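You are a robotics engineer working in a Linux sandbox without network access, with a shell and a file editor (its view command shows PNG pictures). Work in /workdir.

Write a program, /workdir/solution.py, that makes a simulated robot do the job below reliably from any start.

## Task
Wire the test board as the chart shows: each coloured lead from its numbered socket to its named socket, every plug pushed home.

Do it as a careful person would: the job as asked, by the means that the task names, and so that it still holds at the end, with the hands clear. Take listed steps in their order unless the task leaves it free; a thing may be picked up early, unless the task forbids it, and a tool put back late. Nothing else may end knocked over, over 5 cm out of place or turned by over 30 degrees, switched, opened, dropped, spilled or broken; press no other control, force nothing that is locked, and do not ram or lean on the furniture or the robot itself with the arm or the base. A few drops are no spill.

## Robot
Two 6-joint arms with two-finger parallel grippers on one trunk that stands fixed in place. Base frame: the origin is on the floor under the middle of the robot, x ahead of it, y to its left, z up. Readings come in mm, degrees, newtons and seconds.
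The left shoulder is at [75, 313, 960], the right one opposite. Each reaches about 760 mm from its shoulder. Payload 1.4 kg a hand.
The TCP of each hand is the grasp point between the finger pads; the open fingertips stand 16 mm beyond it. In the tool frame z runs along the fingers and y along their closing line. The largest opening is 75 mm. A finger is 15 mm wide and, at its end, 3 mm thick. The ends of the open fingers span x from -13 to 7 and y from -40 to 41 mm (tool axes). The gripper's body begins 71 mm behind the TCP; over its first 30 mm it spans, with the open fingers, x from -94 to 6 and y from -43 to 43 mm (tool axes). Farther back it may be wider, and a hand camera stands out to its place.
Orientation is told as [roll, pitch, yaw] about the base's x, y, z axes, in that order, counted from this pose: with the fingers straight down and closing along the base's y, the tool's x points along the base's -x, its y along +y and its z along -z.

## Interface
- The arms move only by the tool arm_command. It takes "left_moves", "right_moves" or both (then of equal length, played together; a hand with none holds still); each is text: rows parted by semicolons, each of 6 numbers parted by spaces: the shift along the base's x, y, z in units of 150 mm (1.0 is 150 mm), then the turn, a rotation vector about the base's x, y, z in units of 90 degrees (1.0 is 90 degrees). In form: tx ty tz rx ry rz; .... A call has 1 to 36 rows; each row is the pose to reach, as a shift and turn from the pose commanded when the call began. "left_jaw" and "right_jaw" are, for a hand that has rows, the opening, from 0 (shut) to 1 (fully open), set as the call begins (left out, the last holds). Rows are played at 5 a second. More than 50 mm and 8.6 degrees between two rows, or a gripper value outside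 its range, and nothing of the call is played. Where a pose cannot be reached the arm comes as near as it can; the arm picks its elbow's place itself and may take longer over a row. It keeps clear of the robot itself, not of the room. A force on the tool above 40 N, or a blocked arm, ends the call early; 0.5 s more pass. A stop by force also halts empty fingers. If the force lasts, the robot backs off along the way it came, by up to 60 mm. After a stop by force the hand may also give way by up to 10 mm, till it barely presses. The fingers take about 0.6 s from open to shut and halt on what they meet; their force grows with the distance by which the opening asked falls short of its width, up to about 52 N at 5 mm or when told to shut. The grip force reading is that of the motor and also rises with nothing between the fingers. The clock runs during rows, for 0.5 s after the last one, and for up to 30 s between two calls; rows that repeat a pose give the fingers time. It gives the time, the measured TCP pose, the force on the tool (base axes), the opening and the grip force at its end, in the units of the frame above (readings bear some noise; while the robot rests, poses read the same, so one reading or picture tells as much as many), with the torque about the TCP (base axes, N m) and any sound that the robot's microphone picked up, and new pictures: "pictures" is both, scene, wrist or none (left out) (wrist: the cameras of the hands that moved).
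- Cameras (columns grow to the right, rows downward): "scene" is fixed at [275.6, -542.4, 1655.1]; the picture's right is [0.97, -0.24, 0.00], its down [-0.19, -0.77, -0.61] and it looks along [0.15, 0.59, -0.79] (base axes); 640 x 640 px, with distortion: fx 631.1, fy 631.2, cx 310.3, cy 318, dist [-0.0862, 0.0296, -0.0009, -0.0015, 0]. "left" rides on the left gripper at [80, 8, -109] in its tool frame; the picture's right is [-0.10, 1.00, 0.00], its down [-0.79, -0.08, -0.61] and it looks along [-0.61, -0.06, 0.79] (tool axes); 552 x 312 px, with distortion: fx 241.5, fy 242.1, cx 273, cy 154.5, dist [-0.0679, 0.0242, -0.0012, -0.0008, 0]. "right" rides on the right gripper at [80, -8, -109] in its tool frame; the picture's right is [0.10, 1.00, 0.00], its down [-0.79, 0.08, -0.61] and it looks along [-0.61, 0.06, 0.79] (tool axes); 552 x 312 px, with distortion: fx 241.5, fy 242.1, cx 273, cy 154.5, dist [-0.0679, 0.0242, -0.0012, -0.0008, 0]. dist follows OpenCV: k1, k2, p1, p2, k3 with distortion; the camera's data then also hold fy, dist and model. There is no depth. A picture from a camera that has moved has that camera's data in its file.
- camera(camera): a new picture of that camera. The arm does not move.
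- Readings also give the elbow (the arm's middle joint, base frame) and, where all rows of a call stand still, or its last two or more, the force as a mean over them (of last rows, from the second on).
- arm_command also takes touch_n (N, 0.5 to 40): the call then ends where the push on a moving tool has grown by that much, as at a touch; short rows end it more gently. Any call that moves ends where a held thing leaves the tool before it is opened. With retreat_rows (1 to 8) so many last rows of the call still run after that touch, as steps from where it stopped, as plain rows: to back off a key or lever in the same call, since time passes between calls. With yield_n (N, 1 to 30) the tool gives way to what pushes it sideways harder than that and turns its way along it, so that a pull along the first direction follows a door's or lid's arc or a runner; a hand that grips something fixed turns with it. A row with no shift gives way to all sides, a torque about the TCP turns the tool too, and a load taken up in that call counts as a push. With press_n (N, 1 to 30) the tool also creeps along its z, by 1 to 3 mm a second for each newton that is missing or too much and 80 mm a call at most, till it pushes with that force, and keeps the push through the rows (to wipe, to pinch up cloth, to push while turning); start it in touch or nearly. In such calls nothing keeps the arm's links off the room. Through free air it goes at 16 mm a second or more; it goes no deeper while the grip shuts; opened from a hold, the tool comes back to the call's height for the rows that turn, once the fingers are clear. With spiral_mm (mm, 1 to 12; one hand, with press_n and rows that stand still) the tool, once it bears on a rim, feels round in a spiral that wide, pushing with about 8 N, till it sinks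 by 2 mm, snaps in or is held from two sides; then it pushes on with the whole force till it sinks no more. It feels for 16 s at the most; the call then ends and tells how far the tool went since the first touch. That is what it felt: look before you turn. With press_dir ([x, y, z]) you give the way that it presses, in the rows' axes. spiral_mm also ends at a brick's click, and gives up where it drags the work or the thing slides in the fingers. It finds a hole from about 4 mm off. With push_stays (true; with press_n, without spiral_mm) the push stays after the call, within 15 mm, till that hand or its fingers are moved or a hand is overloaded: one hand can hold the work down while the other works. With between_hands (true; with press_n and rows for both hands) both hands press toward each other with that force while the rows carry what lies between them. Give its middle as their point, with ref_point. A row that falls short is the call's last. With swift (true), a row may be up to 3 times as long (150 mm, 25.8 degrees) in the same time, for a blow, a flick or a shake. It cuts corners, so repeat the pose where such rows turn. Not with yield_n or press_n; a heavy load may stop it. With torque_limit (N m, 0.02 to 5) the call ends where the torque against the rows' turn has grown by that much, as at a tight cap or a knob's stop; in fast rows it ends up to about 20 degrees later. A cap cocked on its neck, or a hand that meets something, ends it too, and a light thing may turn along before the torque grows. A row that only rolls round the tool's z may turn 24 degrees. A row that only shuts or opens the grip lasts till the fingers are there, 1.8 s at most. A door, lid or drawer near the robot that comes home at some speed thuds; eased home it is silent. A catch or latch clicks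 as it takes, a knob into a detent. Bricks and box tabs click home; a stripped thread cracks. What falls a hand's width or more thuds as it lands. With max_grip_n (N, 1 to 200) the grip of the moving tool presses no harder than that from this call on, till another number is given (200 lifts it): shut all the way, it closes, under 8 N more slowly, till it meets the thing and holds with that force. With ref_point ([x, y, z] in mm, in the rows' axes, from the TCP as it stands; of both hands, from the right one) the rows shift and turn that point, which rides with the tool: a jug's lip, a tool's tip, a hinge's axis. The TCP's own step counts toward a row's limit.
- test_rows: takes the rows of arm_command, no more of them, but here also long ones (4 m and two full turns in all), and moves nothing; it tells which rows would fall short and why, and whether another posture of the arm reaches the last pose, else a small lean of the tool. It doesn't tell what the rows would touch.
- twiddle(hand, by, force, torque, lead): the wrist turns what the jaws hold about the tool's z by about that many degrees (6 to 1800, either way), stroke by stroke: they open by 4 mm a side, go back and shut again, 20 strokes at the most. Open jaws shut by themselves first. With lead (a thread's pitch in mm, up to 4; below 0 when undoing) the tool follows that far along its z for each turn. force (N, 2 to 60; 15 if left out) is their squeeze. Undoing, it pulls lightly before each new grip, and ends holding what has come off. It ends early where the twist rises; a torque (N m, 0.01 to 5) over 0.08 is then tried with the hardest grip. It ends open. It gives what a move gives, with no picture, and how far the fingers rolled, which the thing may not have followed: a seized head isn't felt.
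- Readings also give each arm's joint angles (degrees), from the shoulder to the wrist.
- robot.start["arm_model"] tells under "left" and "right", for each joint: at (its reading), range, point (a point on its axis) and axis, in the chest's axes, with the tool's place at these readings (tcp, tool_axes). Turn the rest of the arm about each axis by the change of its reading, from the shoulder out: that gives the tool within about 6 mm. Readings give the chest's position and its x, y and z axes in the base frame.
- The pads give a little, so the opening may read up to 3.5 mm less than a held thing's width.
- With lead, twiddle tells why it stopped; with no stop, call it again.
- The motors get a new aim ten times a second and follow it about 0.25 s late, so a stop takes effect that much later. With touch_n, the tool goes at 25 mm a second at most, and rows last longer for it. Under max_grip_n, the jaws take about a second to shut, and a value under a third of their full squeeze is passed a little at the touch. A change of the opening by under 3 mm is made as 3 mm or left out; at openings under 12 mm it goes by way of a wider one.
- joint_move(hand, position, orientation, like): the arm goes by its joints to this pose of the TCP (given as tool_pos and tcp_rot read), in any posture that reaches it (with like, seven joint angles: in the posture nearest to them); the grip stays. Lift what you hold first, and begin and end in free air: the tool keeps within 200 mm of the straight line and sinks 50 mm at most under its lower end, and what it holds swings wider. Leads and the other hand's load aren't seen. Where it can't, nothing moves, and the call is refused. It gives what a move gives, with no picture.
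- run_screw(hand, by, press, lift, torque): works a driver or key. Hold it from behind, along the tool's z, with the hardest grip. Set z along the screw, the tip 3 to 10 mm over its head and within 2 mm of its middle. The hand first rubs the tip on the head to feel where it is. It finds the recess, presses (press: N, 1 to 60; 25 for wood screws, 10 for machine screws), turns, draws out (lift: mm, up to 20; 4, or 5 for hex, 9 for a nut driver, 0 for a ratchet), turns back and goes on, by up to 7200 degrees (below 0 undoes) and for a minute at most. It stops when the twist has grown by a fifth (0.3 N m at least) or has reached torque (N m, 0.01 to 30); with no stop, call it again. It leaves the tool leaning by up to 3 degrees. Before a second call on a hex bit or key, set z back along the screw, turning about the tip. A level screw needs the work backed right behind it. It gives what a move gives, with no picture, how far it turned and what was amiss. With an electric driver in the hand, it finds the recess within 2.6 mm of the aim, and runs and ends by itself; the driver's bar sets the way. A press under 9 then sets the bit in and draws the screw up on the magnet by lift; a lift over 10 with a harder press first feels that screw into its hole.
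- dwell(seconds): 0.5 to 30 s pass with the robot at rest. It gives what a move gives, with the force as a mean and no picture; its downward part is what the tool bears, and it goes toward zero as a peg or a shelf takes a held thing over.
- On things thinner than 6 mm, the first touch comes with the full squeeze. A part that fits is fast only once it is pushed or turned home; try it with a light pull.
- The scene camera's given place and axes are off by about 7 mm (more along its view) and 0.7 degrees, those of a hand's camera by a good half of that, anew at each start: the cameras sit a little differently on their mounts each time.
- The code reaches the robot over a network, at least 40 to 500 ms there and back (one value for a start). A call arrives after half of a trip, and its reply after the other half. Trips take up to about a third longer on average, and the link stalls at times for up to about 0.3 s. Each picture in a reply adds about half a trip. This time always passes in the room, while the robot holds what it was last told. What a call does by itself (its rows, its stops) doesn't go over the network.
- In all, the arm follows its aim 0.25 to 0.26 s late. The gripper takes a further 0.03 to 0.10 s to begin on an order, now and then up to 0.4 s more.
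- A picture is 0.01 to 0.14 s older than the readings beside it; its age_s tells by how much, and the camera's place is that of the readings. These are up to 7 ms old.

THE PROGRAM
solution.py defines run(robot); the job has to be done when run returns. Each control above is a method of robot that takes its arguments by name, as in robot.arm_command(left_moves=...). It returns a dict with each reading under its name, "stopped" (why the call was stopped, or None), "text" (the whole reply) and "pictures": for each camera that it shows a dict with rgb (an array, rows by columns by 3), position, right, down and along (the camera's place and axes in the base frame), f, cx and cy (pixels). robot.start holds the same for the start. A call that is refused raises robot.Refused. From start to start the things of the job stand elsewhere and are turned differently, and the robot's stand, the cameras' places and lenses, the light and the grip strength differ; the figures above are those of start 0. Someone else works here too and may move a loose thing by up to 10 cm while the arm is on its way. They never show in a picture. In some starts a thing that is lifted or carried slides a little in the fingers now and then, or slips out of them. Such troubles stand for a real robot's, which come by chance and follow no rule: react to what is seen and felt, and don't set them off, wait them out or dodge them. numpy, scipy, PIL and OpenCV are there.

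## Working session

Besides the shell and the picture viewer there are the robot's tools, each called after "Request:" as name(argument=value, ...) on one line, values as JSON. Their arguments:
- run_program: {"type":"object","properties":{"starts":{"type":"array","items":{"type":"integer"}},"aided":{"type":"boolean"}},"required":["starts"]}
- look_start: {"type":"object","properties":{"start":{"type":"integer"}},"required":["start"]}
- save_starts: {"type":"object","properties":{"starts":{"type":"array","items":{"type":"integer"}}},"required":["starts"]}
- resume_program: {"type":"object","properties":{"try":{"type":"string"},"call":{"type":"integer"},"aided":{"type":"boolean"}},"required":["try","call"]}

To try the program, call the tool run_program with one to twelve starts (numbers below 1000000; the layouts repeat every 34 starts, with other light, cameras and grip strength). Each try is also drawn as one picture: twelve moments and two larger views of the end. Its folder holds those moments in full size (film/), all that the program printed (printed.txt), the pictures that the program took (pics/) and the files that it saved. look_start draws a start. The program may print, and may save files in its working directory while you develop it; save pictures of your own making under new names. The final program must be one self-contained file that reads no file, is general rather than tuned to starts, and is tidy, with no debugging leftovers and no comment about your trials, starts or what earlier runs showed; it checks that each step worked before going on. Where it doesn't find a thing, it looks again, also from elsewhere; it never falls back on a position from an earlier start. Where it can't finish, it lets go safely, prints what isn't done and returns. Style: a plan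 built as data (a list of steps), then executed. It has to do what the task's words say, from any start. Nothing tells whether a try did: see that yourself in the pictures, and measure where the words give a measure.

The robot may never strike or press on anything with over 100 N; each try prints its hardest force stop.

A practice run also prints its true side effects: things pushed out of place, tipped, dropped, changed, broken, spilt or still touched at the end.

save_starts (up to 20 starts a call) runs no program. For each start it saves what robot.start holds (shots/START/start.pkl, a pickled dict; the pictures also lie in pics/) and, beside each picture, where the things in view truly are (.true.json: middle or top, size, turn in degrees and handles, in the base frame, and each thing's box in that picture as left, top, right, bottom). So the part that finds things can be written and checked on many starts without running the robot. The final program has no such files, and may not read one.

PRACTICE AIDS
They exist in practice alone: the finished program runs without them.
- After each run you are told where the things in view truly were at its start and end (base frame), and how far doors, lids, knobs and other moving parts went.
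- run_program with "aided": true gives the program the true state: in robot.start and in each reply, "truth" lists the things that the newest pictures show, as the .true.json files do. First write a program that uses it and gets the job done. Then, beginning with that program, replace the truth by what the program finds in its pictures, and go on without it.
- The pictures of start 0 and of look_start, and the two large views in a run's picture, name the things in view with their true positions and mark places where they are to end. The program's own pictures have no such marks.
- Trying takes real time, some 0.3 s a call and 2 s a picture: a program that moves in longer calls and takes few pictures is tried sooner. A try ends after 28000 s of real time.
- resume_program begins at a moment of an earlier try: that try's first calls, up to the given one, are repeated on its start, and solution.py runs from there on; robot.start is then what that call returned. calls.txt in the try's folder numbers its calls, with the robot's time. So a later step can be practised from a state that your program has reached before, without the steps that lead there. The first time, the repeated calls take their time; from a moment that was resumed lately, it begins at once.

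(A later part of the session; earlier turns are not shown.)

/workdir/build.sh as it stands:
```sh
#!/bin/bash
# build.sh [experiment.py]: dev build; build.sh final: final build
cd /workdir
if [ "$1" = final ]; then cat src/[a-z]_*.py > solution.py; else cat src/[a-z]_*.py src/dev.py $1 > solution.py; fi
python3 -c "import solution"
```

```bash
cd /workdir; cat src/i_plug.py src/dev.py
```

```text
# ---------------------------------------------------------------- plugging in

TIP_LENGTH = TIP_END[2]
SLANTS = {False: (35, 40, 30, 45, 25, 50, 20), True: (25, 30, 35, 40, 20, 45, 50)}  # for numbered and named sockets
HOVER = 40.0  # the tip's height over its socket at which the camera is above all cables

Touch = namedtuple("Touch", "tip hole")  # in the board's frame, by the arm's readings


def pressing(hand, pose, force):
    """The aim that makes the soft joints put this force on the fingertips without giving way."""
    q = joints(hand, pose)[0]
    tool, axes, places = forward(hand, q)
    torque = (axes * np.cross(place(tool, [-6, 0, 12]) - places, force)).sum(1) / 1000
    return forward(hand, q + np.degrees(torque / JOINT_STIFFNESS))[0]


def tool_for(board, tip, hold):
    """The tool pose that has the held plug upright, the end of its tip at this point of the board."""
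    return grasp_of(compose(board, Pose(tip + TIP_LENGTH * UP, UPRIGHT)), hold, 180 * (hold.R[1, 0] < 0))


def neck_hold(job, hand, socket):
    """The hold in which a hand has most ease at a socket, and the room that it has there."""
    options = []
    for slant in SLANTS[socket.named]:
        hold = hold_by("neck", slant, 8)
        high, low = (tool_for(job.board, mouth(socket) + z * UP, hold) for z in (45, -TIP_LENGTH))
        rooms = [job.arms.margin({hand: pose}, CLOSE_WORK) for pose in (high, low, backed(low, 40))]
        steeper = tool_for(job.board, mouth(socket) + HOVER * UP, hold_by("neck", slant - 6, 8))
        reach = job.arms.arm[hand].room
        options.append((hold, min(CLEAR, 4 * reach(pressing(hand, low, -25 * UP)), 4 * reach(steeper) + 24, *rooms)))
    return max(options, key=lambda option: option[1])


def hover(job, hand, board, socket):
    """The tool pose that has the plug over its socket: lower than usual, if the arm can't reach that high."""
    poses = [tool_for(board, mouth(socket) + (HOVER - less) * UP, job.holds[hand]) for less in (0, 8, 16, 24)]
    return max(poses, key=lambda pose: min(job.arms.arm[hand].room(pose), 2))


def carry(job, hand, poses):
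    """Takes the plugging hand to the first of its poses.

    A helper that holds the lead's other end swings round from below the hand to its inner side, and keeps the cable
    stretched all the way: a slack one would fall over the hand.
    """
    arms, helper = job.arms, OTHER[hand]

    def pair(pose, way, R, span=STRETCHED):
        boot = job.boot(hand, pose) + span * unit(way)
        return {hand: pose, helper: Pose(boot - job.boot(helper, Pose(np.zeros(3), R)), R)}

    if helper not in job.grips:
        return job.travel({hand: poses[0]}, step=25, board=30)
    first = job.boot(helper, arms.aim(helper)) - job.boot(hand, arms.aim(hand))
    job.move({helper: shifted(arms.aim(helper), -unit(first) * np.clip(dist(first) - STRETCHED, 0, 40))}, step=20)
    ways = [unit([x, SIDE[helper], z]) for z in (0.35, 0.55, 0.8) for x in (0.1, -0.15, -0.4)]
    ends = (pair(poses[0], way, other.R, EASED)[helper] for way in ways
            for other in easy_on_cable(job, helper, poses[0].p + (EASED + 30) * way, -way)[:8])
    goals = arms.best(([{hand: pose, helper: end} for pose in poses] for end in ends),
                      enough=min(CLEAR, 4 * arms.arm[hand].room(*poses)) - 1, board=30)[0]
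    starts, last = {name: arms.aim(name) for name in HANDS}, job.boot(helper, goals[helper]) - job.boot(hand, poses[0])
    for part in (0.25, 0.5, 0.75):
        halfway = ([between(name, starts[name], goals[name], part, by_joints) for name in (hand, helper)] for by_joints in (False, True))
        stop = max((pair(shifted(pose, up * UP), (1 - part) * unit(first) + part * unit(last), other.R)
                    for pose, other in halfway for up in (0, 50)), key=lambda stop: min(arms.margin(stop), CLEAR))
        if arms.margin(stop) > 10:
            job.travel(arms.over_cables(stop, arms.margin), step=25, rest=0)
    job.travel(goals, step=25, board=30)


def tip_on(job, hand, board):
    """Where the arm's readings put the end of the held plug's tip, in the board's frame."""
    return place(inverse(board), place(job.plug_of(hand), TIP_LENGTH * UP))


def lower(job, hand, board, point, height):
    """Lowers the tip on a point of the board, from a height on, until it bears on the socket or sticks in it.

    It always comes the same way, so that the joints' friction puts it off by the same amount. Gives the height
    that it took, and the last aim at which it hardly pressed.
    """
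    def at(z):
        return tool_for(board, point + z * UP, job.holds[hand])

    arms = job.arms
    job.move({hand: shifted(arms.aim(hand), (at(15).p - arms.aim(hand).p) * UP)}, step=12)
    job.move({hand: at(15)}, step=12)
    job.move({hand: at(height)}, step=3, rest=1)
    free, push = min(arms.force(hand)[2], 3.0), 0.0
    while push < 6 and height > -20:
        if push < 3:
            light = at(height)
        height -= 1.2 if push < 3 else 0.7
        job.move({hand: at(height)}, rest=1)
        push = arms.force(hand)[2] - free
    return height, light


def footing(job, hand, view, tool):
    """Where on the board a tip stood that bore on a socket. The picture gives the line of sight, the touch the rest."""
    frame, seen = inverse(job.board_in(view)), held_plug(view, tool, job.holds[hand], along=0.8)
    plug = compose(tool, seen.pose if seen.support > 30 else job.holds[hand])
    eye, tip = place(frame, [view.pose.p, place(plug, TIP_LENGTH * UP)])
    return eye + (tip - eye) * (SOCKET_Z - eye[2]) / (tip[2] - eye[2])


def likeliest(touches):
    """Where to try next: near to where the pictures put the opening, but not where the tip has already stood."""
    shifts = np.arange(-7, 7.1, 0.25)
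    places = np.median([touch.hole for touch in touches], 0) + shifts[:, None] * [1, 0, 0]
    tried = sum(np.exp(-dist((places - touch.tip) * [0.7, 0.35, 0]) ** 2) for touch in touches)
    return places[(np.abs(shifts + 0.3) + 5 * tried).argmin()]


def push_home(job, hand, start, sunk):
    """Pushes a plug on from an aim, the harder the deeper it has sunk, and wiggles it where it sticks.

    Gives how far it sank, or None once it has snapped home.
    """
    arms, deeper, force = job.arms, 1.0, 7.0
    top, about = arms.pose(hand).p[2] + sunk, job.plug_of(hand).p

    def aim(twist=0.0):
        return pressing(hand, turned(shifted(start, -deeper * UP), twist, about), -force * UP)

    while deeper < 20:
        job.move({hand: aim()}, step=20, rest=2)
        felt, sunk = arms.force(hand), top - arms.pose(hand).p[2]
        stuck = felt[2] > np.clip(10 + 2 * sunk, 14, 27)
        if "snap" not in arms.readings["text"] and felt[2] > 17 and not stuck:
            arms.play({hand: [aim(twist) for twist in (3, 3, -3, -3, 0, 0)]})
        if "snap" in arms.readings["text"]:
            force -= max(arms.force(hand)[2] - 6, 0)
            job.move({hand: aim()}, step=20, rest=1)
            return None
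        if stuck:
            break
        sideways = np.clip(felt @ job.board.R[:, 0], -6, 6)
        deeper, force = deeper + 1.6 + 0.2 * sideways, force + 2.4 - 0.3 * sideways
    job.move({hand: start}, step=20)
    return sunk


def brush(job, hand, board, point):
    """Sweeps any cable off a socket with the plug's tip, through a point just above it."""
    for way in np.array([(-13, 0, 0), (0, 14, 0)]):
        for stop in (point - way + 12 * UP, point - way, point + way, point + way + 12 * UP):
            job.move({hand: tool_for(board, stop, job.holds[hand])}, step=8)


def release(job, hand):
    """Lets go of a plug that is in; the aim that pressed on it comes back to the hand while the fingers open."""
    aim, here = job.arms.aim(hand), job.arms.pose(hand)
    job.arms.play({hand: [between(hand, aim, here, part, False) for part in (0.4, 0.4, 0.7, 1.0)]}, opening={hand: 28.0})
    job.let_go(hand, 28.0, back=55)


def check_seated(job, view, board):
    """Minds any socket that has lost its plug, as far as a picture shows; fails if it is one of the lead in work."""
    for socket in [socket for socket in job.seated if gapes(view, board, socket)]:
        job.arms.popped = True
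        if socket in job.ends_in(job.lead):
            job.seated.discard(socket)
            raise Failed("its first plug has come out again")


def plug_in(job, step):
    """Sets the tip down on its socket and pushes; where the plug doesn't go in, a picture tells how far it was off."""
    hand, socket = step.hand, step.socket
    arms, hole, board = job.arms, mouth(socket), None
    carry(job, hand, [hover(job, hand, job.board, socket), tool_for(job.board, hole - TIP_LENGTH * UP, job.holds[hand])])
    arms.grip(hand, 0.0)
    touches, first = [], hole - [1.5 if socket.named else 5.0, 0, 0]
    for _ in range(4):
        view, height = job.watch(hand, across=1.0, along=3.0, slant=3.0), 0.0
        if abs(slant_of(job.holds[hand]) - slant_of(step.hold)) > 15:
            raise Failed("its plug has turned in the fingers")
        seen = job.board_in(view)
        check_seated(job, view, seen)
        if not touches:
            board, point = seen, first
        for _ in range(4):
            height, light = lower(job, hand, board, point, height + 5)
            tip, sight = tip_on(job, hand, board), (arms.look(hand), arms.pose(hand))
            top = np.median([touch.tip for touch in touches] or [tip], 0)[2]
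            sunk = push_home(job, hand, light, max(top - tip[2], 0))
            if sunk is None:
                job.seated.add(socket)
                return release(job, hand)
            if sunk > 7:
                touches = []
                break
            touches.append(Touch(tip, tip + np.clip(hole - footing(job, hand, *sight), -7, 7)))
            point = hole + np.clip(point + likeliest(touches) - tip - hole, -13, 13) * [1, 1, 0]
        else:
            brush(job, hand, board, point + (height + 6) * UP)
        job.move({hand: shifted(arms.aim(hand), 20 * UP)}, step=8)
        job.move({hand: hover(job, hand, board, socket)}, step=12, rest=2)
    raise Failed("its plug did not go home")


# ---------------------------------------------------------------- plugs that are in

PROUD = 1.5  # a plug that shows higher than this over its home is pressed again


def gapes(view, board, socket):
    """Whether a picture shows a socket empty: its black opening with the white or blue rim all round."""
    opening = [(0, y, 0) for y in (-3, 0, 3)]
    rim = [(x, y, 0) for x in (-8, 8) for y in (-4, 0, 4)] + [(0, y, 0) for y in (-9, 9)]
    pixels = view.pixels(place(board, mouth(socket) + np.array(opening + rim)))
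    shifts = np.array(list(itertools.product((-1.5, 0, 1.5), np.arange(-1.5, 1.6, 0.5))))
    shades = view.sample(pixels + shifts[:, None]) + 5
    dark, light = shades[:, :3].max((1, 2)), shades[:, 3:].min(-1) if socket.named else shades[:, 3:].max(-1)
    tint = shades[:, :3].mean(1) / view.white
    black = (np.sort(light)[:, 1] / dark > (1.85 if socket.named else 1.65)) & (tint.min(1) > 0.65 * tint.max(1))
    return view.shows(pixels).all() and black.any()


def seen_in(view, board, colour, socket):
    """The plug that a picture shows in a socket, and how far it stands above home; None if it shows none."""
    plug = plug_near(view, compose(board, Pose(mouth(socket), UPRIGHT)), colour, 3.0, 0.5, 2.0)
    return plug and (plug.pose, place(inverse(board), plug.pose.p)[2] - SOCKET_Z)


def heights_seen(job):
    """Looks at every plug that has snapped home, from more sides where in doubt.

    Gives for each socket how far each picture showed its plug above home; endlessly far where it showed none.
    """
    arms = job.arms
    colours = {socket: lead.colour for lead in job.leads for socket in job.ends_in(lead)}
    heights = {socket: [] for socket in colours}
    for yaw, tilt in ((0, 25), (0, 10), (-30, 20), (30, 20), (-15, 35)):
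        for hand in HANDS:
            doubtful = [socket for socket, seen in heights.items() if len(seen) < 3 and not (seen and max(seen) < PROUD)]
            near = [mouth(socket) for socket in doubtful if mouth(socket)[1] * SIDE[hand] > 0]
            if not near:
                continue
            target = place(job.board, np.mean(near, 0))
            arms.travel(*arms.best([{hand: aimed_at(target, pointing(yaw + turn, tilt + more), 250, 0.45)}]
                                   for turn in (0, -15, 15, -30, 30) for more in (0, 10, 20)))
            view = arms.look(hand)
            board = job.board_in(view)
            for socket in doubtful:
                seen = (None, np.inf) if gapes(view, board, socket) else seen_in(view, board, colours[socket], socket)
                heights[socket] += [seen[1]] if seen else []
            arms.travel({hand: HOME[hand]})
    return heights


def inspect(job):
    """Notes which plugs have come out again, and which stand proud of their sockets; tells whether all are home."""
    heights = {socket: sorted(seen)[(len(seen) - 1) // 2] for socket, seen in heights_seen(job).items() if seen}
    job.arms.popped = False
    job.proud = {socket for socket, height in heights.items() if PROUD < height < np.inf}
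    job.seated -= {socket for socket, height in heights.items() if height == np.inf}
    return all(height <= PROUD for height in heights.values())


def grip_seated(job, lead, hand, socket):
    arms, plug, hold = job.arms, job.plug_at(socket), neck_hold(job, hand, socket)[0]
    arms.grip(hand, 28.0, rows=1)
    grasp = grasp_of(plug, hold)
    arms.travel({hand: shifted(backed(grasp, 40), 50 * UP)}, board=30)
    job.move({hand: backed(grasp, 40)}, step=20, rest=3)
    view = arms.look(hand)
    board = job.board_in(view)
    if gapes(view, board, socket):
        job.seated.discard(socket)
        raise Failed("its plug is no longer in its socket")
    seen = seen_in(view, board, lead.colour, socket)
    plug = seen[0] if seen else compose(board, Pose(mouth(socket), UPRIGHT))
    reach_in(job, hand, grasp_of(plug, hold), 40)
    if not job.take(hand, "neck", plug):
        raise Failed("its plug was missed")


def press_again(job, step):
    """Presses a plug that stands proud of its socket."""
    job.proud.discard(step.socket)
    grip_seated(job, step.lead, step.hand, step.socket)
    job.arms.grip(step.hand, 0.0)
    start = job.arms.aim(step.hand)
    for deeper, force in ((1, 6), (2, 11), (3, 15), (2, 5)):
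        job.move({step.hand: pressing(step.hand, shifted(start, -deeper * UP), -force * UP)}, step=20, rest=2)
    release(job, step.hand)
    job.travel({step.hand: HOME[step.hand]})


def pull_out(job, step):
    """Takes a lead that is in at one end only out again, to begin anew with it."""
    arms, lead, hand, socket = job.arms, step.lead, step.hand, job.ends_in(step.lead)[0]
    arms.travel({OTHER[hand]: HOME[OTHER[hand]]})
    grip_seated(job, lead, hand, socket)
    start = arms.pose(hand)
    for higher, force in zip(np.arange(2, 22, 2), np.arange(3, 33, 3)):
        job.move({hand: pressing(hand, shifted(start, higher * UP), force * UP)}, step=15, rest=2)
        if "pop" in arms.readings["text"]:
            break
    job.seated.discard(socket)
    job.move({hand: shifted(start, 30 * UP)}, step=20)
    hoist(job, hand)


# ---- development hooks (not in the final file)
import pickle, time
def fmt(x):
    if isinstance(x,Pose): return str(np.round(x.p,1).tolist())+str(np.round(np.degrees(rotvec(x.R)),1).tolist())
    if isinstance(x,np.ndarray): return np.round(x,1).tolist()
    if isinstance(x,(float,np.floating)): return round(float(x),2)
    return x
def log(*a):
    with open('log.txt','a') as f: print(*[fmt(x) for x in a],file=f)
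def rpy(R): return Rotation.from_matrix(R@DOWN).as_euler('xyz',degrees=True)
_play,_look=Arms.play,Arms.look
_n=[0]
def play(s,paths,opening=None,**o):
    ok=_play(s,paths,opening,**o); r=s.readings
    for h in paths:
        log('  mv',h[0],'t',r['t'],s.pose(h).p,rpy(s.pose(h).R),'err',s.pose(h).p-paths[h][-1].p,'F',r.get(h+'_mean force',r[h+'_contact_force']),'w',s.width(h),(r['stopped'] or '')[:90],[l[:150] for l in r['text'].split('\n') if not l.startswith(('left_','right_','t:','chest')) and 'joints allow' not in l and 'stopped' not in l] or '')
    r.pop('left_mean force',None); r.pop('right_mean force',None)
    return ok
def look(s,h):
    v=_look(s,h); _n[0]+=1; v.n=_n[0]
    pickle.dump(dict(s.readings,hand=h,white=v.white,crisp=v.crisp,cam=tuple(v.pose),tools={k:tuple(s.pose(k)) for k in HANDS}),open('v%03d.pkl'%_n[0],'wb'))
    log('  look',h[0],_n[0],[(t['name'],t['centre'],t['yaw'],t['tilt']) for t in s.readings.get('truth',[]) if 'plug' in t['name'] and t['centre'][2]>765 and abs(t['centre'][2]-788.4)>1] or '')
    return v
Arms.play,Arms.look=play,look
def spy(name,show):
    f=globals()[name]
    def g(*a,**k):
        t=time.process_time(); r=f(*a,**k); log(name,'%.1fs'%(time.process_time()-t),*show(r,*a)); return r
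    globals()[name]=g
spy('seek_board',lambda r,*a:r)
spy('calibrate',lambda r,arms,s:(r,s[-1].hand,arms.arm[s[-1].hand].offset,arms.arm[s[-1].hand].mount.p,'res',np.array([dist(compose(compose(arms.arm[x.hand].true(x.read),arms.arm[x.hand].mount),x.board).p,r.p) for x in s])))
def restore(robot,f):
    b,arm,sent=pickle.load(open('/workdir/runs/'+f,'rb')); a=Arms(robot)
    for h in HANDS:
        vars(a.arm[h]).update(arm[h]); a.arm[h].mount=Pose(*arm[h]['mount']); a.arm[h].seen_mount=Pose(*arm[h]['seen_mount']); a.sent[h]=Pose(*sent[h])
    return a,Pose(*b)
def store(a,b,f='state.pkl'):
    pickle.dump((tuple(b),{h:vars(a.arm[h])|{k:tuple(getattr(a.arm[h],k)) for k in ('mount','seen_mount')} for h in HANDS},{h:tuple(a.sent[h]) for h in HANDS}),open(f,'wb'))
def tru(v,colour):
    return [(t['centre'],t['yaw'],t['tilt']) for t in getattr(v,'truth',[]) if t['name']==colour+' plug']
def desc(p): return (place(p,PLUG_MIDDLE),'wide',round(wrap(heading(p.R[:,0]),180)),'lean',round(np.degrees(np.arccos(-p.R[2,2]))))
spy('hanging_plug',lambda r,view,colour,middle,half:('exp',middle)+((r.support,place(r.pose,PLUG_MIDDLE)) if r else ('NONE',)))
spy('plug_from',lambda r,v,p:desc(r))
spy('plug_near',lambda r,v,g,*a:(r.support,'d',r.pose.p-g.p,'turn',angle_of(r.pose.R@g.R.T))+desc(r.pose) if r else ('NONE',))
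spy('plan_pick',lambda r,job,hand,plugs,part:(hand,part)+((r[0].p,r[1:]) if r else ('NONE',)))
spy('find_hanging',lambda r,*a:(r is not None,))
spy('meeting',lambda r,job,taker,*a:sum([(h,r[h].p,rpy(r[h].R),job.arms.arm[h].room(r[h])) for h in HANDS],())+('margin',job.arms.margin(r,dict(hand=40,lead=40))))
spy('lying_plugs',lambda r,v,c,*a:(c,[(int(p.support),place(p.pose,PLUG_MIDDLE).round().tolist(),round(heading(p.pose.R[:,2]))) for p in r]))
spy('held_plug',lambda r,v,tool,*a:(r.support,r.pose.p,'slant',slant_of(r.pose),'lean',np.degrees(np.arccos(-(tool.R@r.pose.R)[2,2])),'centre',place(compose(tool,r.pose),[0,0,-11.5])))
spy('read_chart',lambda r,*a:(r[0],np.isnan(r[1][...,0]).sum()))
def pack(x):
    if isinstance(x,Pose): return ('Pose',x.p,x.R)
    if isinstance(x,Socket): return ('Socket',*x)
    if isinstance(x,Lead): return ('Lead',x.colour,pack(x.numbered),pack(x.named))
    if isinstance(x,(View,Arm,Job)): return (type(x).__name__,{k:pack(v) for k,v in vars(x).items() if k not in('arms','failures')})
    if isinstance(x,dict): return {k:pack(v) for k,v in x.items()}
    if isinstance(x,(list,set,tuple)): return (type(x).__name__,[pack(v) for v in x])
    return x
def unpack(x):
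    if isinstance(x,dict): return {k:unpack(v) for k,v in x.items()}
    if not isinstance(x,tuple): return x
    if x[0] in('Pose','Socket','Lead'): return globals()[x[0]](*[unpack(v) for v in x[1:]])
    if x[0] in('list','set','tuple'): return dict(list=list,set=set,tuple=tuple)[x[0]](unpack(v) for v in x[1])
    o=object.__new__(globals()[x[0]]); vars(o).update(unpack(x[1])); return o
_calls=[0]
class Counted:
    def __init__(s,r): s.r=r; s.start=r.start; s.Refused=r.Refused
    def __getattr__(s,k):
        def f(**a): _calls[0]+=1; return getattr(s.r,k)(**a)
        return f
def keep(job,name=''):
    a=job.arms; log('KEEP',name,'call',_calls[0],'real',time.strftime('%H:%M:%S'),'t',a.readings['t'],job.grips)
    job.adrift=a.adrift; pickle.dump(pack([job,a.arm,a.sent,a.boxes,_calls[0],_n[0]]),open('job%04d.pkl'%_calls[0],'wb'))
def again(robot,run,call):
    a=Arms(Counted(robot)); job,a.arm,a.sent,a.boxes,_calls[0],_n[0]=unpack(pickle.load(open('/workdir/runs/%s/job%04d.pkl'%(run,call),'rb'))); [vars(x).setdefault('crisp',1.0) for x in list(a.arm.values())+job.views]; job.arms=a; a.slack=job.slack; a.adrift=getattr(job,"adrift",set()); job.failures=defaultdict(list); job.proud=getattr(job,"proud",set()); job.set_board(job.board); a.popped=POPPED
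    return job
spy('lower',lambda r,job,hand,board,point,*h:('at',point-mouth(min((Socket(a,b) for a in (0,1) for b in range(8)),key=lambda s:dist(mouth(s),point))),'bears',r[0]))
spy('footing',lambda r,*a:(r-mouth(min((Socket(a,b) for a in (0,1) for b in range(8)),key=lambda s:dist(mouth(s),r))),))
spy('push_home',lambda r,*a:(r is None,r))
def guarded(f):
    def run(robot):
        try: f(robot)
        except Enough: pass
        except Exception as e:
            import traceback; log('FAILED',traceback.format_exc()[-700:])
    return run
class Enough(Exception): pass
_fails=[0]; MAXFAIL=3; POPPED=False
_print=print
def print(*a,**k):
    if k: _print(*a,**k)
def stepped(name):
    f=globals()[name]
    def g(job,step):
        lead=step.lead; keep(job,'%s %s %s'%(name,lead.colour,step.hand))
        if _fails[0]>=MAXFAIL: raise Enough()
        try: return f(job,step)
        except Failed as e:
            _fails[0]+=1
            import traceback; log('STEPFAIL',name,lead.colour,e,[x.name for x in traceback.extract_tb(e.__traceback__)[1:]]); raise
    globals()[name]=g
for n in 'pick_up give_to_helper catch plug_in take_from_helper pull_out press_again'.split(): stepped(n)
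spy('seen_in',lambda r,v,b,c,s:(c,tuple(s),r and r[1]))
spy('gapes',lambda r,v,b,s:(tuple(s),r) if r else ('[]',))
spy('heights_seen',lambda r,job:([np.round(v,1).tolist() for v in r.values()],))
spy('inspect',lambda r,job:(r,[(l.colour,len(job.ends_in(l))) for l in job.leads],'t',job.arms.readings['t'],time.strftime('%H:%M:%S')))
spy('put_down',lambda r,job,h:(h,))
spy('brush',lambda r,*a:())
spy('fit_board',lambda r,v,g,*a:(r[1],'d',r[0].p-g.p) if a==(2.0,) else ('[]',))
_run=run
_execute=execute
def execute(job,plan):
    log('PLAN',[(s.lead.colour[:2],s.hand[0],round(slant_of(s.hold))) for s in plan if s.action is plug_in])
    _execute(job,plan); keep(job,'end'); log('END',[(l.colour[:2],len(job.ends_in(l))) for l in job.leads],'t',job.arms.readings['t'])
def resume(robot,run,call):
    job=again(robot,run,call); a=job.arms; kept=dict(a.sent),job.holds,{h:a.arm[h].hanging for h in HANDS}
    job.holds={}
    for h in HANDS: a.sent[h]=a.arm[h].command(HOME[h]); a.arm[h].hanging=np.zeros(3)
    plan=make_plan(job); a.sent,job.holds=kept[:2]
    for h in HANDS: a.arm[h].hanging=kept[2][h]
    for _ in range(3):
        execute(job,plan)
        if inspect(job): break
run=guarded(lambda robot:_run(Counted(robot)))
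def which(robot):
    import glob,re
    best=None
    for f in sorted(glob.glob('/workdir/runs/*/log.txt'))[-150:]:
        for l in open(f):
            if l.startswith('KEEP'):
                m=re.search(r'call (\d+) real \S+ t (\S+)',l)
                if m and abs(float(m[2])-robot.start['t'])<0.6:
                    run=f.split('/')[-2]; sent=unpack(pickle.load(open('/workdir/runs/%s/job%04d.pkl'%(run,int(m[1])),'rb')))[2]
                    d=sum(dist(sent[h].p,robot.start[h+'_tool_pos']) for h in HANDS)
                    if best is None or d<=best[0]: best=(d,run,int(m[1]))
    log('RESUME',best)
    return best[1:]
```

Request:
run_program(starts=[3032,3066,3100,3134])

```text
start 3032: the program ran to its end; ended at 186 s after 124 calls; force stops 0; side effects: none; picture: runs/047_start3032/film.png
truly, at the start (base frame, mm): red lead middle [341.0, -260.0, 746.0]; red plug middle [327.0, -166.0, 747.0], turned -8.0 degrees; red plug middle [374.0, -159.0, 747.0], turned -12.0 degrees; green lead middle [533.0, 349.0, 744.0]; green plug middle [533.0, 247.0, 747.0], turned -172.0 degrees; green plug middle [572.0, 259.0, 747.0], turned -168.0 degrees; blue lead middle [658.0, -327.0, 743.0]; blue plug middle [613.0, -237.0, 747.0], turned 15.0 degrees; blue plug middle [654.0, -226.0, 747.0], turned 15.0 degrees; orange lead middle [350.0, 374.0, 743.0]; orange plug middle [331.0, 275.0, 747.0], turned -179.0 degrees; orange plug middle [373.0, 276.0, 747.0], turned -179.0 degrees; purple lead middle [773.0, 319.0, 743.0]; purple plug middle [739.0, 224.0, 747.0], turned 172.0 degrees; purple plug middle [781.0, 218.0, 747.0], turned 172.0 degrees; brown lead middle [548.0, -343.0, 743.0]
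truly, at the end (base frame, mm): red lead middle [332.0, -253.0, 744.0]; red plug middle [305.0, -152.0, 747.0], turned 10.0 degrees; red plug middle [357.0, -157.0, 747.0], turned 1.0 degrees; green lead middle [533.0, 349.0, 744.0]; green plug middle [533.0, 247.0, 747.0], turned -172.0 degrees; green plug middle [572.0, 259.0, 747.0], turned -168.0 degrees; blue lead middle [658.0, -327.0, 743.0]; blue plug middle [613.0, -237.0, 747.0], turned 15.0 degrees; blue plug middle [654.0, -226.0, 747.0], turned 15.0 degrees; orange lead middle [350.0, 374.0, 743.0]; orange plug middle [331.0, 275.0, 747.0], turned -179.0 degrees; orange plug middle [373.0, 276.0, 747.0], turned -179.0 degrees; purple lead middle [773.0, 319.0, 743.0]; purple plug middle [739.0, 224.0, 747.0], turned 172.0 degrees; purple plug middle [781.0, 218.0, 747.0], turned 172.0 degrees; brown lead middle [548.0, -343.0, 743.0]

start 3066: the program ran to its end; ended at 212 s after 116 calls; force stops 0; side effects: none; picture: runs/047_start3066/film.png
truly, at the start (base frame, mm): red lead middle [341.0, -260.0, 746.0]; red plug middle [327.0, -166.0, 747.0], turned -8.0 degrees; red plug middle [374.0, -159.0, 747.0], turned -12.0 degrees; green lead middle [533.0, 349.0, 744.0]; green plug middle [533.0, 247.0, 747.0], turned -172.0 degrees; green plug middle [572.0, 259.0, 747.0], turned -168.0 degrees; blue lead middle [658.0, -327.0, 743.0]; blue plug middle [613.0, -237.0, 747.0], turned 15.0 degrees; blue plug middle [654.0, -226.0, 747.0], turned 15.0 degrees; orange lead middle [350.0, 374.0, 743.0]; orange plug middle [331.0, 275.0, 747.0], turned -179.0 degrees; orange plug middle [373.0, 276.0, 747.0], turned -179.0 degrees; purple lead middle [773.0, 319.0, 743.0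]; purple plug middle [739.0, 224.0, 747.0], turned 172.0 degrees; purple plug middle [781.0, 218.0, 747.0], turned 172.0 degrees; brown lead middle [548.0, -343.0, 743.0]
truly, at the end (base frame, mm): red lead middle [328.0, -261.0, 745.0]; red plug middle [302.0, -165.0, 747.0], turned 9.0 degrees; red plug middle [355.0, -160.0, 747.0], turned -10.0 degrees; green lead middle [533.0, 349.0, 744.0]; green plug middle [533.0, 247.0, 747.0], turned -172.0 degrees; green plug middle [572.0, 259.0, 747.0], turned -168.0 degrees; blue lead middle [658.0, -327.0, 743.0]; blue plug middle [613.0, -237.0, 747.0], turned 15.0 degrees; blue plug middle [654.0, -226.0, 747.0], turned 15.0 degrees; orange lead middle [350.0, 374.0, 743.0]; orange plug middle [331.0, 275.0, 747.0], turned -179.0 degrees; orange plug middle [373.0, 276.0, 747.0], turned -179.0 degrees; purple lead middle [773.0, 319.0, 743.0]; purple plug middle [739.0, 224.0, 747.0], turned 172.0 degrees; purple plug middle [781.0, 218.0, 747.0], turned 172.0 degrees; brown lead middle [548.0, -343.0, 743.0]

start 3100: the program ran to its end; ended at 210 s after 127 calls; force stops 0; side effects: none; picture: runs/047_start3100/film.png
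truly, at the start (base frame, mm): red lead middle [341.0, -260.0, 746.0]; red plug middle [327.0, -166.0, 747.0], turned -8.0 degrees; red plug middle [374.0, -159.0, 747.0], turned -12.0 degrees; green lead middle [533.0, 349.0, 744.0]; green plug middle [533.0, 247.0, 747.0], turned -172.0 degrees; green plug middle [572.0, 259.0, 747.0], turned -168.0 degrees; blue lead middle [658.0, -327.0, 743.0]; blue plug middle [613.0, -237.0, 747.0], turned 15.0 degrees; blue plug middle [654.0, -226.0, 747.0], turned 15.0 degrees; orange lead middle [350.0, 374.0, 743.0]; orange plug middle [331.0, 275.0, 747.0], turned -179.0 degrees; orange plug middle [373.0, 276.0, 747.0], turned -179.0 degrees; purple lead middle [773.0, 319.0, 743.0]; purple plug middle [739.0, 224.0, 747.0], turned 172.0 degrees; purple plug middle [781.0, 218.0, 747.0], turned 172.0 degrees; brown lead middle [548.0, -343.0, 743.0]
truly, at the end (base frame, mm): red lead middle [332.0, -258.0, 744.0]; red plug middle [325.0, -162.0, 747.0], turned -14.0 degrees; red plug middle [366.0, -159.0, 747.0], turned -7.0 degrees; green lead middle [533.0, 349.0, 744.0]; green plug middle [533.0, 247.0, 747.0], turned -172.0 degrees; green plug middle [572.0, 259.0, 747.0], turned -168.0 degrees; blue lead middle [658.0, -327.0, 743.0]; blue plug middle [613.0, -237.0, 747.0], turned 15.0 degrees; blue plug middle [654.0, -226.0, 747.0], turned 15.0 degrees; orange lead middle [350.0, 374.0, 743.0]; orange plug middle [331.0, 275.0, 747.0], turned -179.0 degrees; orange plug middle [373.0, 276.0, 747.0], turned -179.0 degrees; purple lead middle [773.0, 319.0, 743.0]; purple plug middle [739.0, 224.0, 747.0], turned 172.0 degrees; purple plug middle [781.0, 218.0, 747.0], turned 172.0 degrees; brown lead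 middle [548.0, -343.0, 743.0]

start 3134: the program ran to its end; ended at 201 s after 119 calls; force stops 0; side effects: none; picture: runs/047_start3134/film.png
truly, at the start (base frame, mm): red lead middle [341.0, -260.0, 746.0]; red plug middle [327.0, -166.0, 747.0], turned -8.0 degrees; red plug middle [374.0, -159.0, 747.0], turned -12.0 degrees; green lead middle [533.0, 349.0, 744.0]; green plug middle [533.0, 247.0, 747.0], turned -172.0 degrees; green plug middle [572.0, 259.0, 747.0], turned -168.0 degrees; blue lead middle [658.0, -327.0, 743.0]; blue plug middle [613.0, -237.0, 747.0], turned 15.0 degrees; blue plug middle [654.0, -226.0, 747.0], turned 15.0 degrees; orange lead middle [350.0, 374.0, 743.0]; orange plug middle [331.0, 275.0, 747.0], turned -179.0 degrees; orange plug middle [373.0, 276.0, 747.0], turned -179.0 degrees; purple lead middle [773.0, 319.0, 743.0]; purple plug middle [739.0, 224.0, 747.0], turned 172.0 degrees; purple plug middle [781.0, 218.0, 747.0], turned 172.0 degrees; brown lead middle [548.0, -343.0, 743.0]
truly, at the end (base frame, mm): red lead middle [303.0, -268.0, 685.0]; red plug middle [298.0, -280.0, 530.0], turned 55.0 degrees; red plug middle [358.0, -161.0, 748.0], turned 69.0 degrees; green lead middle [533.0, 349.0, 744.0]; green plug middle [533.0, 247.0, 747.0], turned -172.0 degrees; green plug middle [572.0, 259.0, 747.0], turned -168.0 degrees; blue lead middle [658.0, -327.0, 743.0]; blue plug middle [613.0, -237.0, 747.0], turned 15.0 degrees; blue plug middle [654.0, -226.0, 747.0], turned 15.0 degrees; orange lead middle [350.0, 374.0, 743.0]; orange plug middle [373.0, 276.0, 747.0], turned -179.0 degrees; purple lead middle [773.0, 319.0, 743.0]; purple plug middle [739.0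, 224.0, 747.0], turned 172.0 degrees; purple plug middle [781.0, 218.0, 747.0], turned 172.0 degrees; brown lead middle [548.0, -343.0, 743.0]; brown plug middle [519.0, -246.0, 747.0], turned 4.0 degrees
```

```bash
cd /workdir; for r in runs/047*; do echo $r; grep -E '^(TRY|GOT|DEPTH|NOT|FAILED)|passed its limit' $r/log.txt | tr '\n' ';' | cut -c1-1200; echo; done
```

```text
runs/047_start3032
TRY 1 0;GOT 15.2 757.35;DEPTH 8.38 15.2;TRY 1 0;GOT 16.0 757.77;NOT a move was stopped;TRY 1 1;GOT 15.2 758.95;DEPTH 2.66 15.2;TRY 1 1;GOT 15.0 761.49;DEPTH 1.42 15.0;TRY 1 2;GOT 15.2 759.49;DEPTH 2.58 15.2;TRY 1 2;GOT 15.2 759.53;DEPTH 3.5 15.2;

runs/047_start3066
TRY 0 0;GOT 16.8 757.26;NOT the plug has slipped in the right hand;TRY 0 0;GOT 15.2 759.63;DEPTH 4.77 15.2;TRY 0 1;GOT 15.2 756.79;DEPTH 3.87 15.2;TRY 0 1;GOT 15.2 758.82;DEPTH 4.24 15.2;TRY 0 2;GOT 15.2 756.45;DEPTH 5.53 15.2;TRY 0 2;GOT 15.2 759.06;DEPTH 2.63 15.2;

runs/047_start3100
TRY 1 0;GOT 15.7 757.91;DEPTH 3.81 15.8;TRY 1 0;GOT 15.1 758.59;DEPTH 3.26 15.1;TRY 1 1;GOT 15.1 758.95;DEPTH 3.08 15.1;TRY 1 1;GOT 15.1 759.2;DEPTH 2.07 15.1;TRY 1 2;GOT 15.1 759.04;DEPTH 2.69 15.1;TRY 1 2;GOT 15.1 758.49;DEPTH 2.66 15.1;

runs/047_start3134
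TRY 0 0;GOT 15.3 757.79;DEPTH 8.45 15.3;TRY 0 0;GOT 15.3 759.02;DEPTH 3.97 15.3;TRY 0 1;GOT 15.3 760.43;DEPTH 3.43 15.3;TRY 0 1;GOT 15.3 759.28;DEPTH 5.72 15.3;TRY 0 2;GOT 15.3 757.32;DEPTH 4.64 15.3;TRY 0 2;GOT 15.9 756.86;DEPTH 4.79 15.9;
```

View /workdir/runs/047_start3134/film.png

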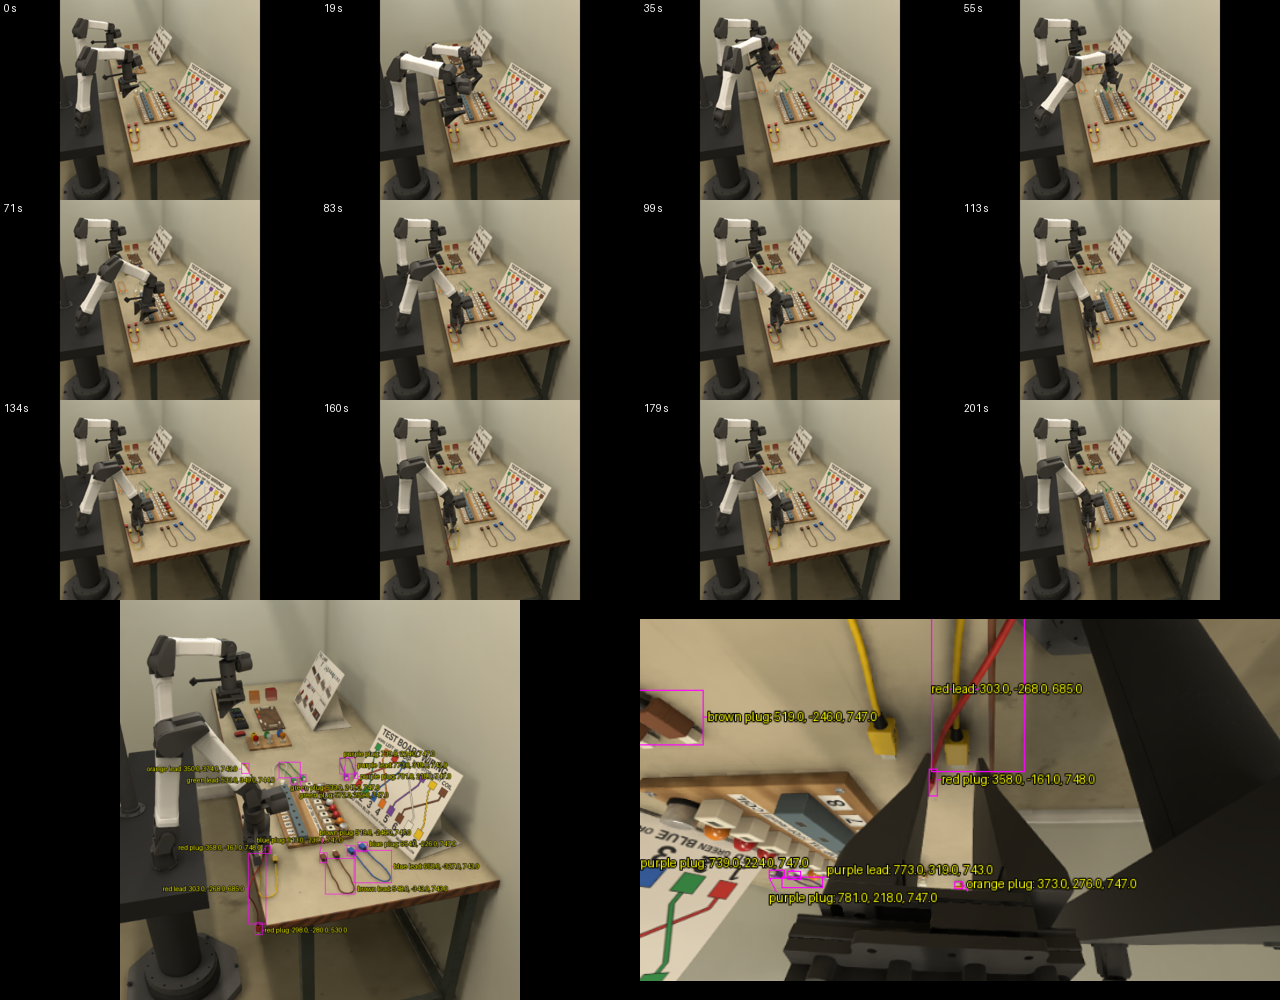

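```bash
cd /workdir; grep -n -A28 -m2 '^TRY' runs/047_start3032/log.txt | tail -32 | cut -c1-260; echo; grep -n -A16 -m4 '^TRY' runs/047_start3032/log.txt | tail -17 | cut -c1-260
```

```text
106-  mv r t 86.3 [373.9, -234.5, 759.1] [0.5, -25.1, 83.0] err [-0.4, 1.0, 2.1] F [-1.5, 0.0, 8.6] w 15.2  
107-  mv r t 87.9 [376.7, -234.4, 759.4] [-0.8, -25.4, 83.5] err [2.4, 1.2, 2.4] F [2.1, -0.39, 6.97] w 24.2  
108-  mv r t 89.1 [371.6, -257.3, 800.2] [0.1, -24.9, 82.9] err [-0.1, -0.7, -2.1] F [-0.4, 0.7, -2.3] w 24.2  
109:TRY 1 0
110-  mv r t 89.9 [371.7, -257.0, 801.4] [0.1, -24.9, 82.9] err [-0.0, -0.4, -0.9] F [-1.2, -0.8, -1.3] w 30.2  
111-  mv r t 91.3 [331.4, -248.0, 810.4] [0.4, -24.9, 84.8] err [1.4, -1.1, -0.1] F [2.55, -0.58, -1.23] w 30.2  
112-  look r 17 
113-plug_near 0.1s 51.83 d [2.0, 1.5, -0.2] turn 0.82 [334.3, -218.6, 746.1] wide -6 lean 91
114-plug_near 0.5s 52.33 d [2.0, 1.6, -0.3] turn 1.01 [334.3, -218.5, 746.0] wide -6 lean 91
115-  mv r t 93.7 [333.1, -231.2, 777.5] [0.3, -25.3, 84.6] err [-0.0, -0.6, 1.0] F [-0.5, -0.98, 1.66] w 30.2  
116-  look r 18 
117-plug_near 0.0s 46.44 d [-0.4, 1.8, -0.7] turn 0.39 [333.9, -216.8, 745.4] wide -6 lean 92
118-plug_near 0.1s 48.18 d [-0.4, 2.8, -1.4] turn 1.03 [333.8, -215.9, 744.7] wide -6 lean 92
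119-  mv r t 95.2 [333.0, -228.5, 775.7] [-0.3, -25.1, 84.6] err [0.4, -0.0, 0.9] F [0.6, -0.82, 1.38] w 30.2  
120-  mv r t 96.8 [332.4, -228.2, 761.9] [-0.2, -25.0, 84.5] err [0.3, 0.7, 1.1] F [-0.07, -0.46, 2.09] w 30.2  
121-  mv r t 98.6 [333.0, -229.4, 761.2] [-0.1, -25.0, 84.4] err [0.8, -0.5, 0.4] F [-0.07, 0.49, -0.01] w 20.2  
122-  mv r t 99.8 [332.4, -229.3, 757.8] [-0.1, -25.0, 84.3] err [0.3, -0.4, 0.5] F [0.51, 0.37, 1.39] w 20.2  
123-  mv r t 103.4 [332.4, -228.9, 757.8] [0.0, -25.1, 84.3] err [0.4, -0.0, 0.5] F [-1.09, -0.38, 5.66] w 16.0  
124-GOT 16.0 757.77
125-  mv r t 104.8 [332.9, -228.5, 781.9] [0.0, -25.2, 84.1] err [0.9, 0.3, -0.4] F [0.2, 1.1, -1.2] w 10.0 stopped in row 3 (right hand): the held thing left the tool; the commanded pose is now the 
126-NOT a move was stopped
127-  mv r t 106.4 [332.9, -228.6, 781.9] [0.1, -25.1, 84.1] err [0.0, -0.1, -0.0] F [-0.16, 0.03, -0.27] w 24.0  
128-  mv r t 107.7 [331.2, -250.7, 825.6] [0.1, -24.7, 83.8] err [0.5, -1.0, -1.5] F [0.9, 0.8, -2.7] w 24.0  
129-TRY 1 1
130-  mv r t 108.7 [331.4, -251.0, 825.7] [0.1, -24.8, 83.7] err [0.7, -1.3, -1.3] F [0.5, -0.1, -2.2] w 30.0  
131-  mv r t 110.1 [370.9, -251.7, 811.2] [0.2, -24.8, 82.6] err [-0.2, 0.0, 1.1] F [-2.67, 0.45, 0.73] w 30.0  
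132-  mv r t 112.2 [370.9, -252.4, 808.9] [-0.1, -25.0, 82.5] err [-0.2, -0.7, -1.1] F [-3.18, 0.65, 0.69] w 30.0  
133-  look r 19 
134-plug_near 0.1s 49.74 d [2.7, 6.4, -0.5] turn 6.59 [378.5, -218.7, 745.5] wide -2 lean 91
135-plug_near 0.4s 50.92 d [2.6, 6.9, -0.8] turn 7.14 [378.5, -218.3, 745.1] wide -1 lean 91
136-  mv r t 114.5 [377.4, -231.4, 775.7] [-0.1, -25.0, 88.4] err [-0.8, -0.7, -0.1] F [-1.45, 0.0, 1.49] w 30.0  
137-  look r 20 

153:TRY 1 1
154-  mv r t 129.4 [376.4, -249.4, 800.9] [-0.1, -25.0, 88.3] err [-0.2, -0.0, -1.8] F [-2.2, -0.2, -0.5] w 30.0  
155-  mv r t 130.9 [331.5, -245.5, 807.0] [-0.3, -25.3, 85.1] err [1.5, 1.4, -3.5] F [2.3, -0.93, -0.84] w 30.0  
156-  look r 22 
157-plug_near 0.1s NONE
158-plug_near 0.5s 35.72 d [3.5, 16.0, 2.7] turn 1.42 [336.0, -204.1, 749.3] wide -5 lean 90
159-  mv r t 133.5 [335.2, -216.5, 778.8] [-0.5, -25.3, 85.3] err [0.2, -0.3, -0.9] F [-1.12, -0.59, 1.75] w 30.0  
160-  look r 23 
161-plug_near 0.0s 34.27 d [-0.5, 2.4, -1.0] turn 0.78 [335.6, -201.8, 748.3] wide -4 lean 90
162-plug_near 0.1s 38.16 d [-0.5, 6.7, -3.7] turn 1.18 [335.4, -197.4, 745.3] wide -5 lean 91
163-  mv r t 135.1 [334.8, -212.9, 779.1] [0.1, -25.1, 85.7] err [0.3, 0.8, -0.4] F [-2.52, -1.04, 1.35] w 30.0  
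164-  mv r t 136.7 [334.3, -213.7, 764.6] [-0.1, -25.2, 85.7] err [-0.1, 0.9, -0.4] F [-0.15, -0.09, 2.23] w 30.0  
165-  mv r t 138.5 [334.4, -214.3, 764.2] [-0.1, -25.2, 85.5] err [0.1, 0.3, -0.8] F [-0.38, 0.11, 1.74] w 20.0  
166-  mv r t 139.7 [334.3, -214.1, 761.8] [0.0, -25.2, 85.6] err [0.1, 0.5, 0.4] F [-0.29, 0.09, 2.09] w 20.0  
167-  mv r t 141.9 [334.2, -214.3, 761.5] [0.0, -25.2, 85.5] err [0.0, 0.3, 0.1] F [-1.0, 0.05, 3.69] w 15.0  
168-GOT 15.0 761.49
169-  mv r t 143.1 [333.4, -214.2, 783.4] [0.2, -25.1, 85.5] err [-0.7, 0.5, -3.0] F [0.2, 0.0, -2.8] w 15.0  
```

```bash
cd /workdir; echo "MAXFAIL=9" > exp.py; ./build.sh exp.py; cat dry.py | head -80; (timeout 200 python3 dry.py 6 10 > d1.txt 2>&1 &) ; timeout 200 python3 dry.py 22 0 > d2.txt 2>&1; sleep 5; cut -c1-250 d1.txt d2.txt
```

```text
# kinematic dry run of the mid-air and plugging steps on all boards
exec(open('T.py').read())
import traceback
B=np.load('boards.npy'); J0=job_of('028_start0',88)
G=globals()
def read(s,h): return s.sent[h] if hasattr(s,'sent') else HOME[h]
Arms.read=read
V=os.environ.get('V'); NOTE=[]
def play(s,paths,opening=None,**o):
    job=JOB[0]
    if not SP: CALLS[0]=0
    CALLS[0]+=1
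    if len(job.holds)==2:
        for i in range(len(next(iter(paths.values())))): SP.append(dist(*[job.boot(h,paths[h][i] if h in paths else s.aim(h)) for h in HANDS]))
    for h,p in paths.items():
        if min(s.arm[h].room(x) for x in p)<0: raise Failed('row out of reach %s %s'%(h,joints(h,p[-1])[0]))
        s.sent[h]=s.arm[h].command(p[-1])
        if opening and h in opening: s.readings[h+'_gripper_width']=opening[h] or 15.2
        if V and not opening: print('   ',sys._getframe(2).f_code.co_name,h[0],p[-1].p,rpy(p[-1].R),'q',joints(h,p[-1])[0].round())
    s.readings['text']='snap pop'; s.t+=len(p)/5+.8
    return True
Arms.play=play; Arms.look=lambda s,h:None; Arms.settle=lambda s,h,g,*a:s.move({h:g})
Job.watch=lambda s,h,**k:None; Job.board_in=lambda s,v:s.board
def take(job,hand,part,plug):
    hold=compose(inverse(job.arms.pose(hand)),plug); job.arms.grip(hand,0); job.grips[hand]=part; job.holds[hand]=hold
    if part=='front' and SHOW: NOTE.append('%s%d'%('x' if crosswise(hold) else '=',slant_of(hold)))
    return True
Job.take=take; SHOW=os.environ.get('SHOW')
G['plug_near']=lambda v,g,*a:Plug(g,50)
def still_plug(job,hand,middle,half):
    job.P=plug_at(middle+rng.normal(0,10,3),unit(-UP+rng.normal(0,.15,3)),rz(rng.uniform(0,180))[:,0]); job.pose=compose(job.arms.pose(hand),Pose(np.array([80,0,-109.]),np.eye(3))); return job,Plug(job.P,50)
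look_for_hanging=lambda job,*a:(job,Plug(job.P,50))
plug_from=lambda v,p:JOB[0].P
def lower(job,hand,board,point,h):
    job.move({hand:tool_for(board,point-3*UP,job.holds[hand])}); return 0,job.arms.pose(hand)
gapes=lambda *a:False
_carry=carry
def carry(job,hand,poses):
    SP.clear(); _carry(job,hand,poses)
    if SHOW and len(job.holds)==2: NOTE.append('[sp%d-%d n%d B%s]'%(min(SP),max(SP),CALLS[0],(job.arms.aim(OTHER[hand]).p-job.arms.aim(hand).p).round().astype(int)))
SP=[];CALLS=[0];JOB=[None]
_meeting=meeting
def meeting(job,taker,wanted):
    r=_meeting(job,taker,wanted)
    if SHOW and job.ends_in(job.lead):
        q=joints(taker,r[taker])[0]; NOTE.append('(%d r%d z%d m%d)'%(bend(wanted,r[taker],-UP),q[5],r[taker].p[2],job.arms.margin(r,dict(hand=30,lead=30))))
    return r
rng=np.random.default_rng(int(os.environ.get('SEED',1)))
def setup(k):
    a=Arms(Fake({'left_gripper_width':30,'right_gripper_width':30,'left_contact_force':[0,0,0],'right_contact_force':[0,0,0]})); a.t=0
    for h in HANDS: a.arm[h].offset=rng.normal(0,1,6)*[.5,.5,.5,3,3,3]; a.sent[h]=a.arm[h].command(HOME[h])
    job=Job(a); job.set_board(Pose(np.r_[B[k][:2]+[-6,7],755],np.eye(3))); job.set_chart(Pose(place(job.board,[235,0,-15]),ry(30))); job.leads=J0.leads
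    return job
def flipped(h,a): return compose(h,Pose(np.zeros(3),rz(a)))
if __name__=='__main__':
  for k in [int(a) for a in sys.argv[1:]]:
    out=[]; t0=time.process_time(); job=JOB[0]=setup(k); a=job.arms; plan=make_plan(job)
    for n in range(0,136,17)[:int(os.environ.get('N',8))]:
        steps=plan[n:n+17]; h=steps[0].hand; o=OTHER[h]; job.lead=steps[0].lead; job.grips={}; job.holds={}; NOTE.clear()
        for x in HANDS: a.sent[x]=a.arm[x].command(HOME[x]); a.arm[x].hanging=np.zeros(3)
        rear=rng.random()<.5; g=h if rear else o; sl=rng.choice([-60,-65,-65,-75,-85,90,100,110]+[-50,120,136]*rear)
        job.grips[g]='rear' if rear else 'front'; job.holds[g]=flipped(hold_by(job.grips[g],sl,4.5),180*(sl>0)+90*(rng.random()<.1)); a.readings[g+'_gripper_width']=15
        a.sent[g]=a.arm[g].command(easy_on_cable(job,g,np.array([400,300*SIDE[g],1260.]),-UP)[0]); a.arm[g].hanging=-LEAD_LENGTH*UP
        name='%s%s%d/%d'%(job.lead.colour[:2],h[0].upper(),slant_of(steps[4].hold).round(),slant_of(steps[6].hold).round())
        try:
            for s in steps[2-rear:7]:
                if V: print(s.action.__name__)
                s.action(job,s)
            a.travel(HOME); out.append(name+''.join(NOTE))
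        except Failed as e: out.append('\n  %s FAIL %s sl %s %s %s\n'%(name,e,sl,NOTE,[x.name for x in traceback.extract_tb(e.__traceback__)[1:]]))
    print(k,B[k][:2],' '.join(out),'%.0fs'%(time.process_time()-t0),flush=True)
6 [470.  32.] orL25/35 grL25/35 puR30/35 brR25/35 yeR25/35 reL25/35 blL25/35 whR40/35 48s
10 [496.  16.] orL25/35 grL25/35 puR35/35 brR25/35 yeR30/35 reL30/35 blL35/35 whR40/35 56s
22 [490.  18.] orL25/35 grL25/35 puR35/35 brR25/35 yeR30/35 reL30/35 blL35/35 whR40/35 47s
0 [484.  52.] orL25/35 grL25/35 puL40/35 brR25/35 yeR30/35 reL25/35 blL25/35 whR45/35 53s
```

```bash
cd /workdir; echo "MAXFAIL=14" > exp.py; ./build.sh exp.py; cp -r src bak/src_048
```

```text
(no output)
```

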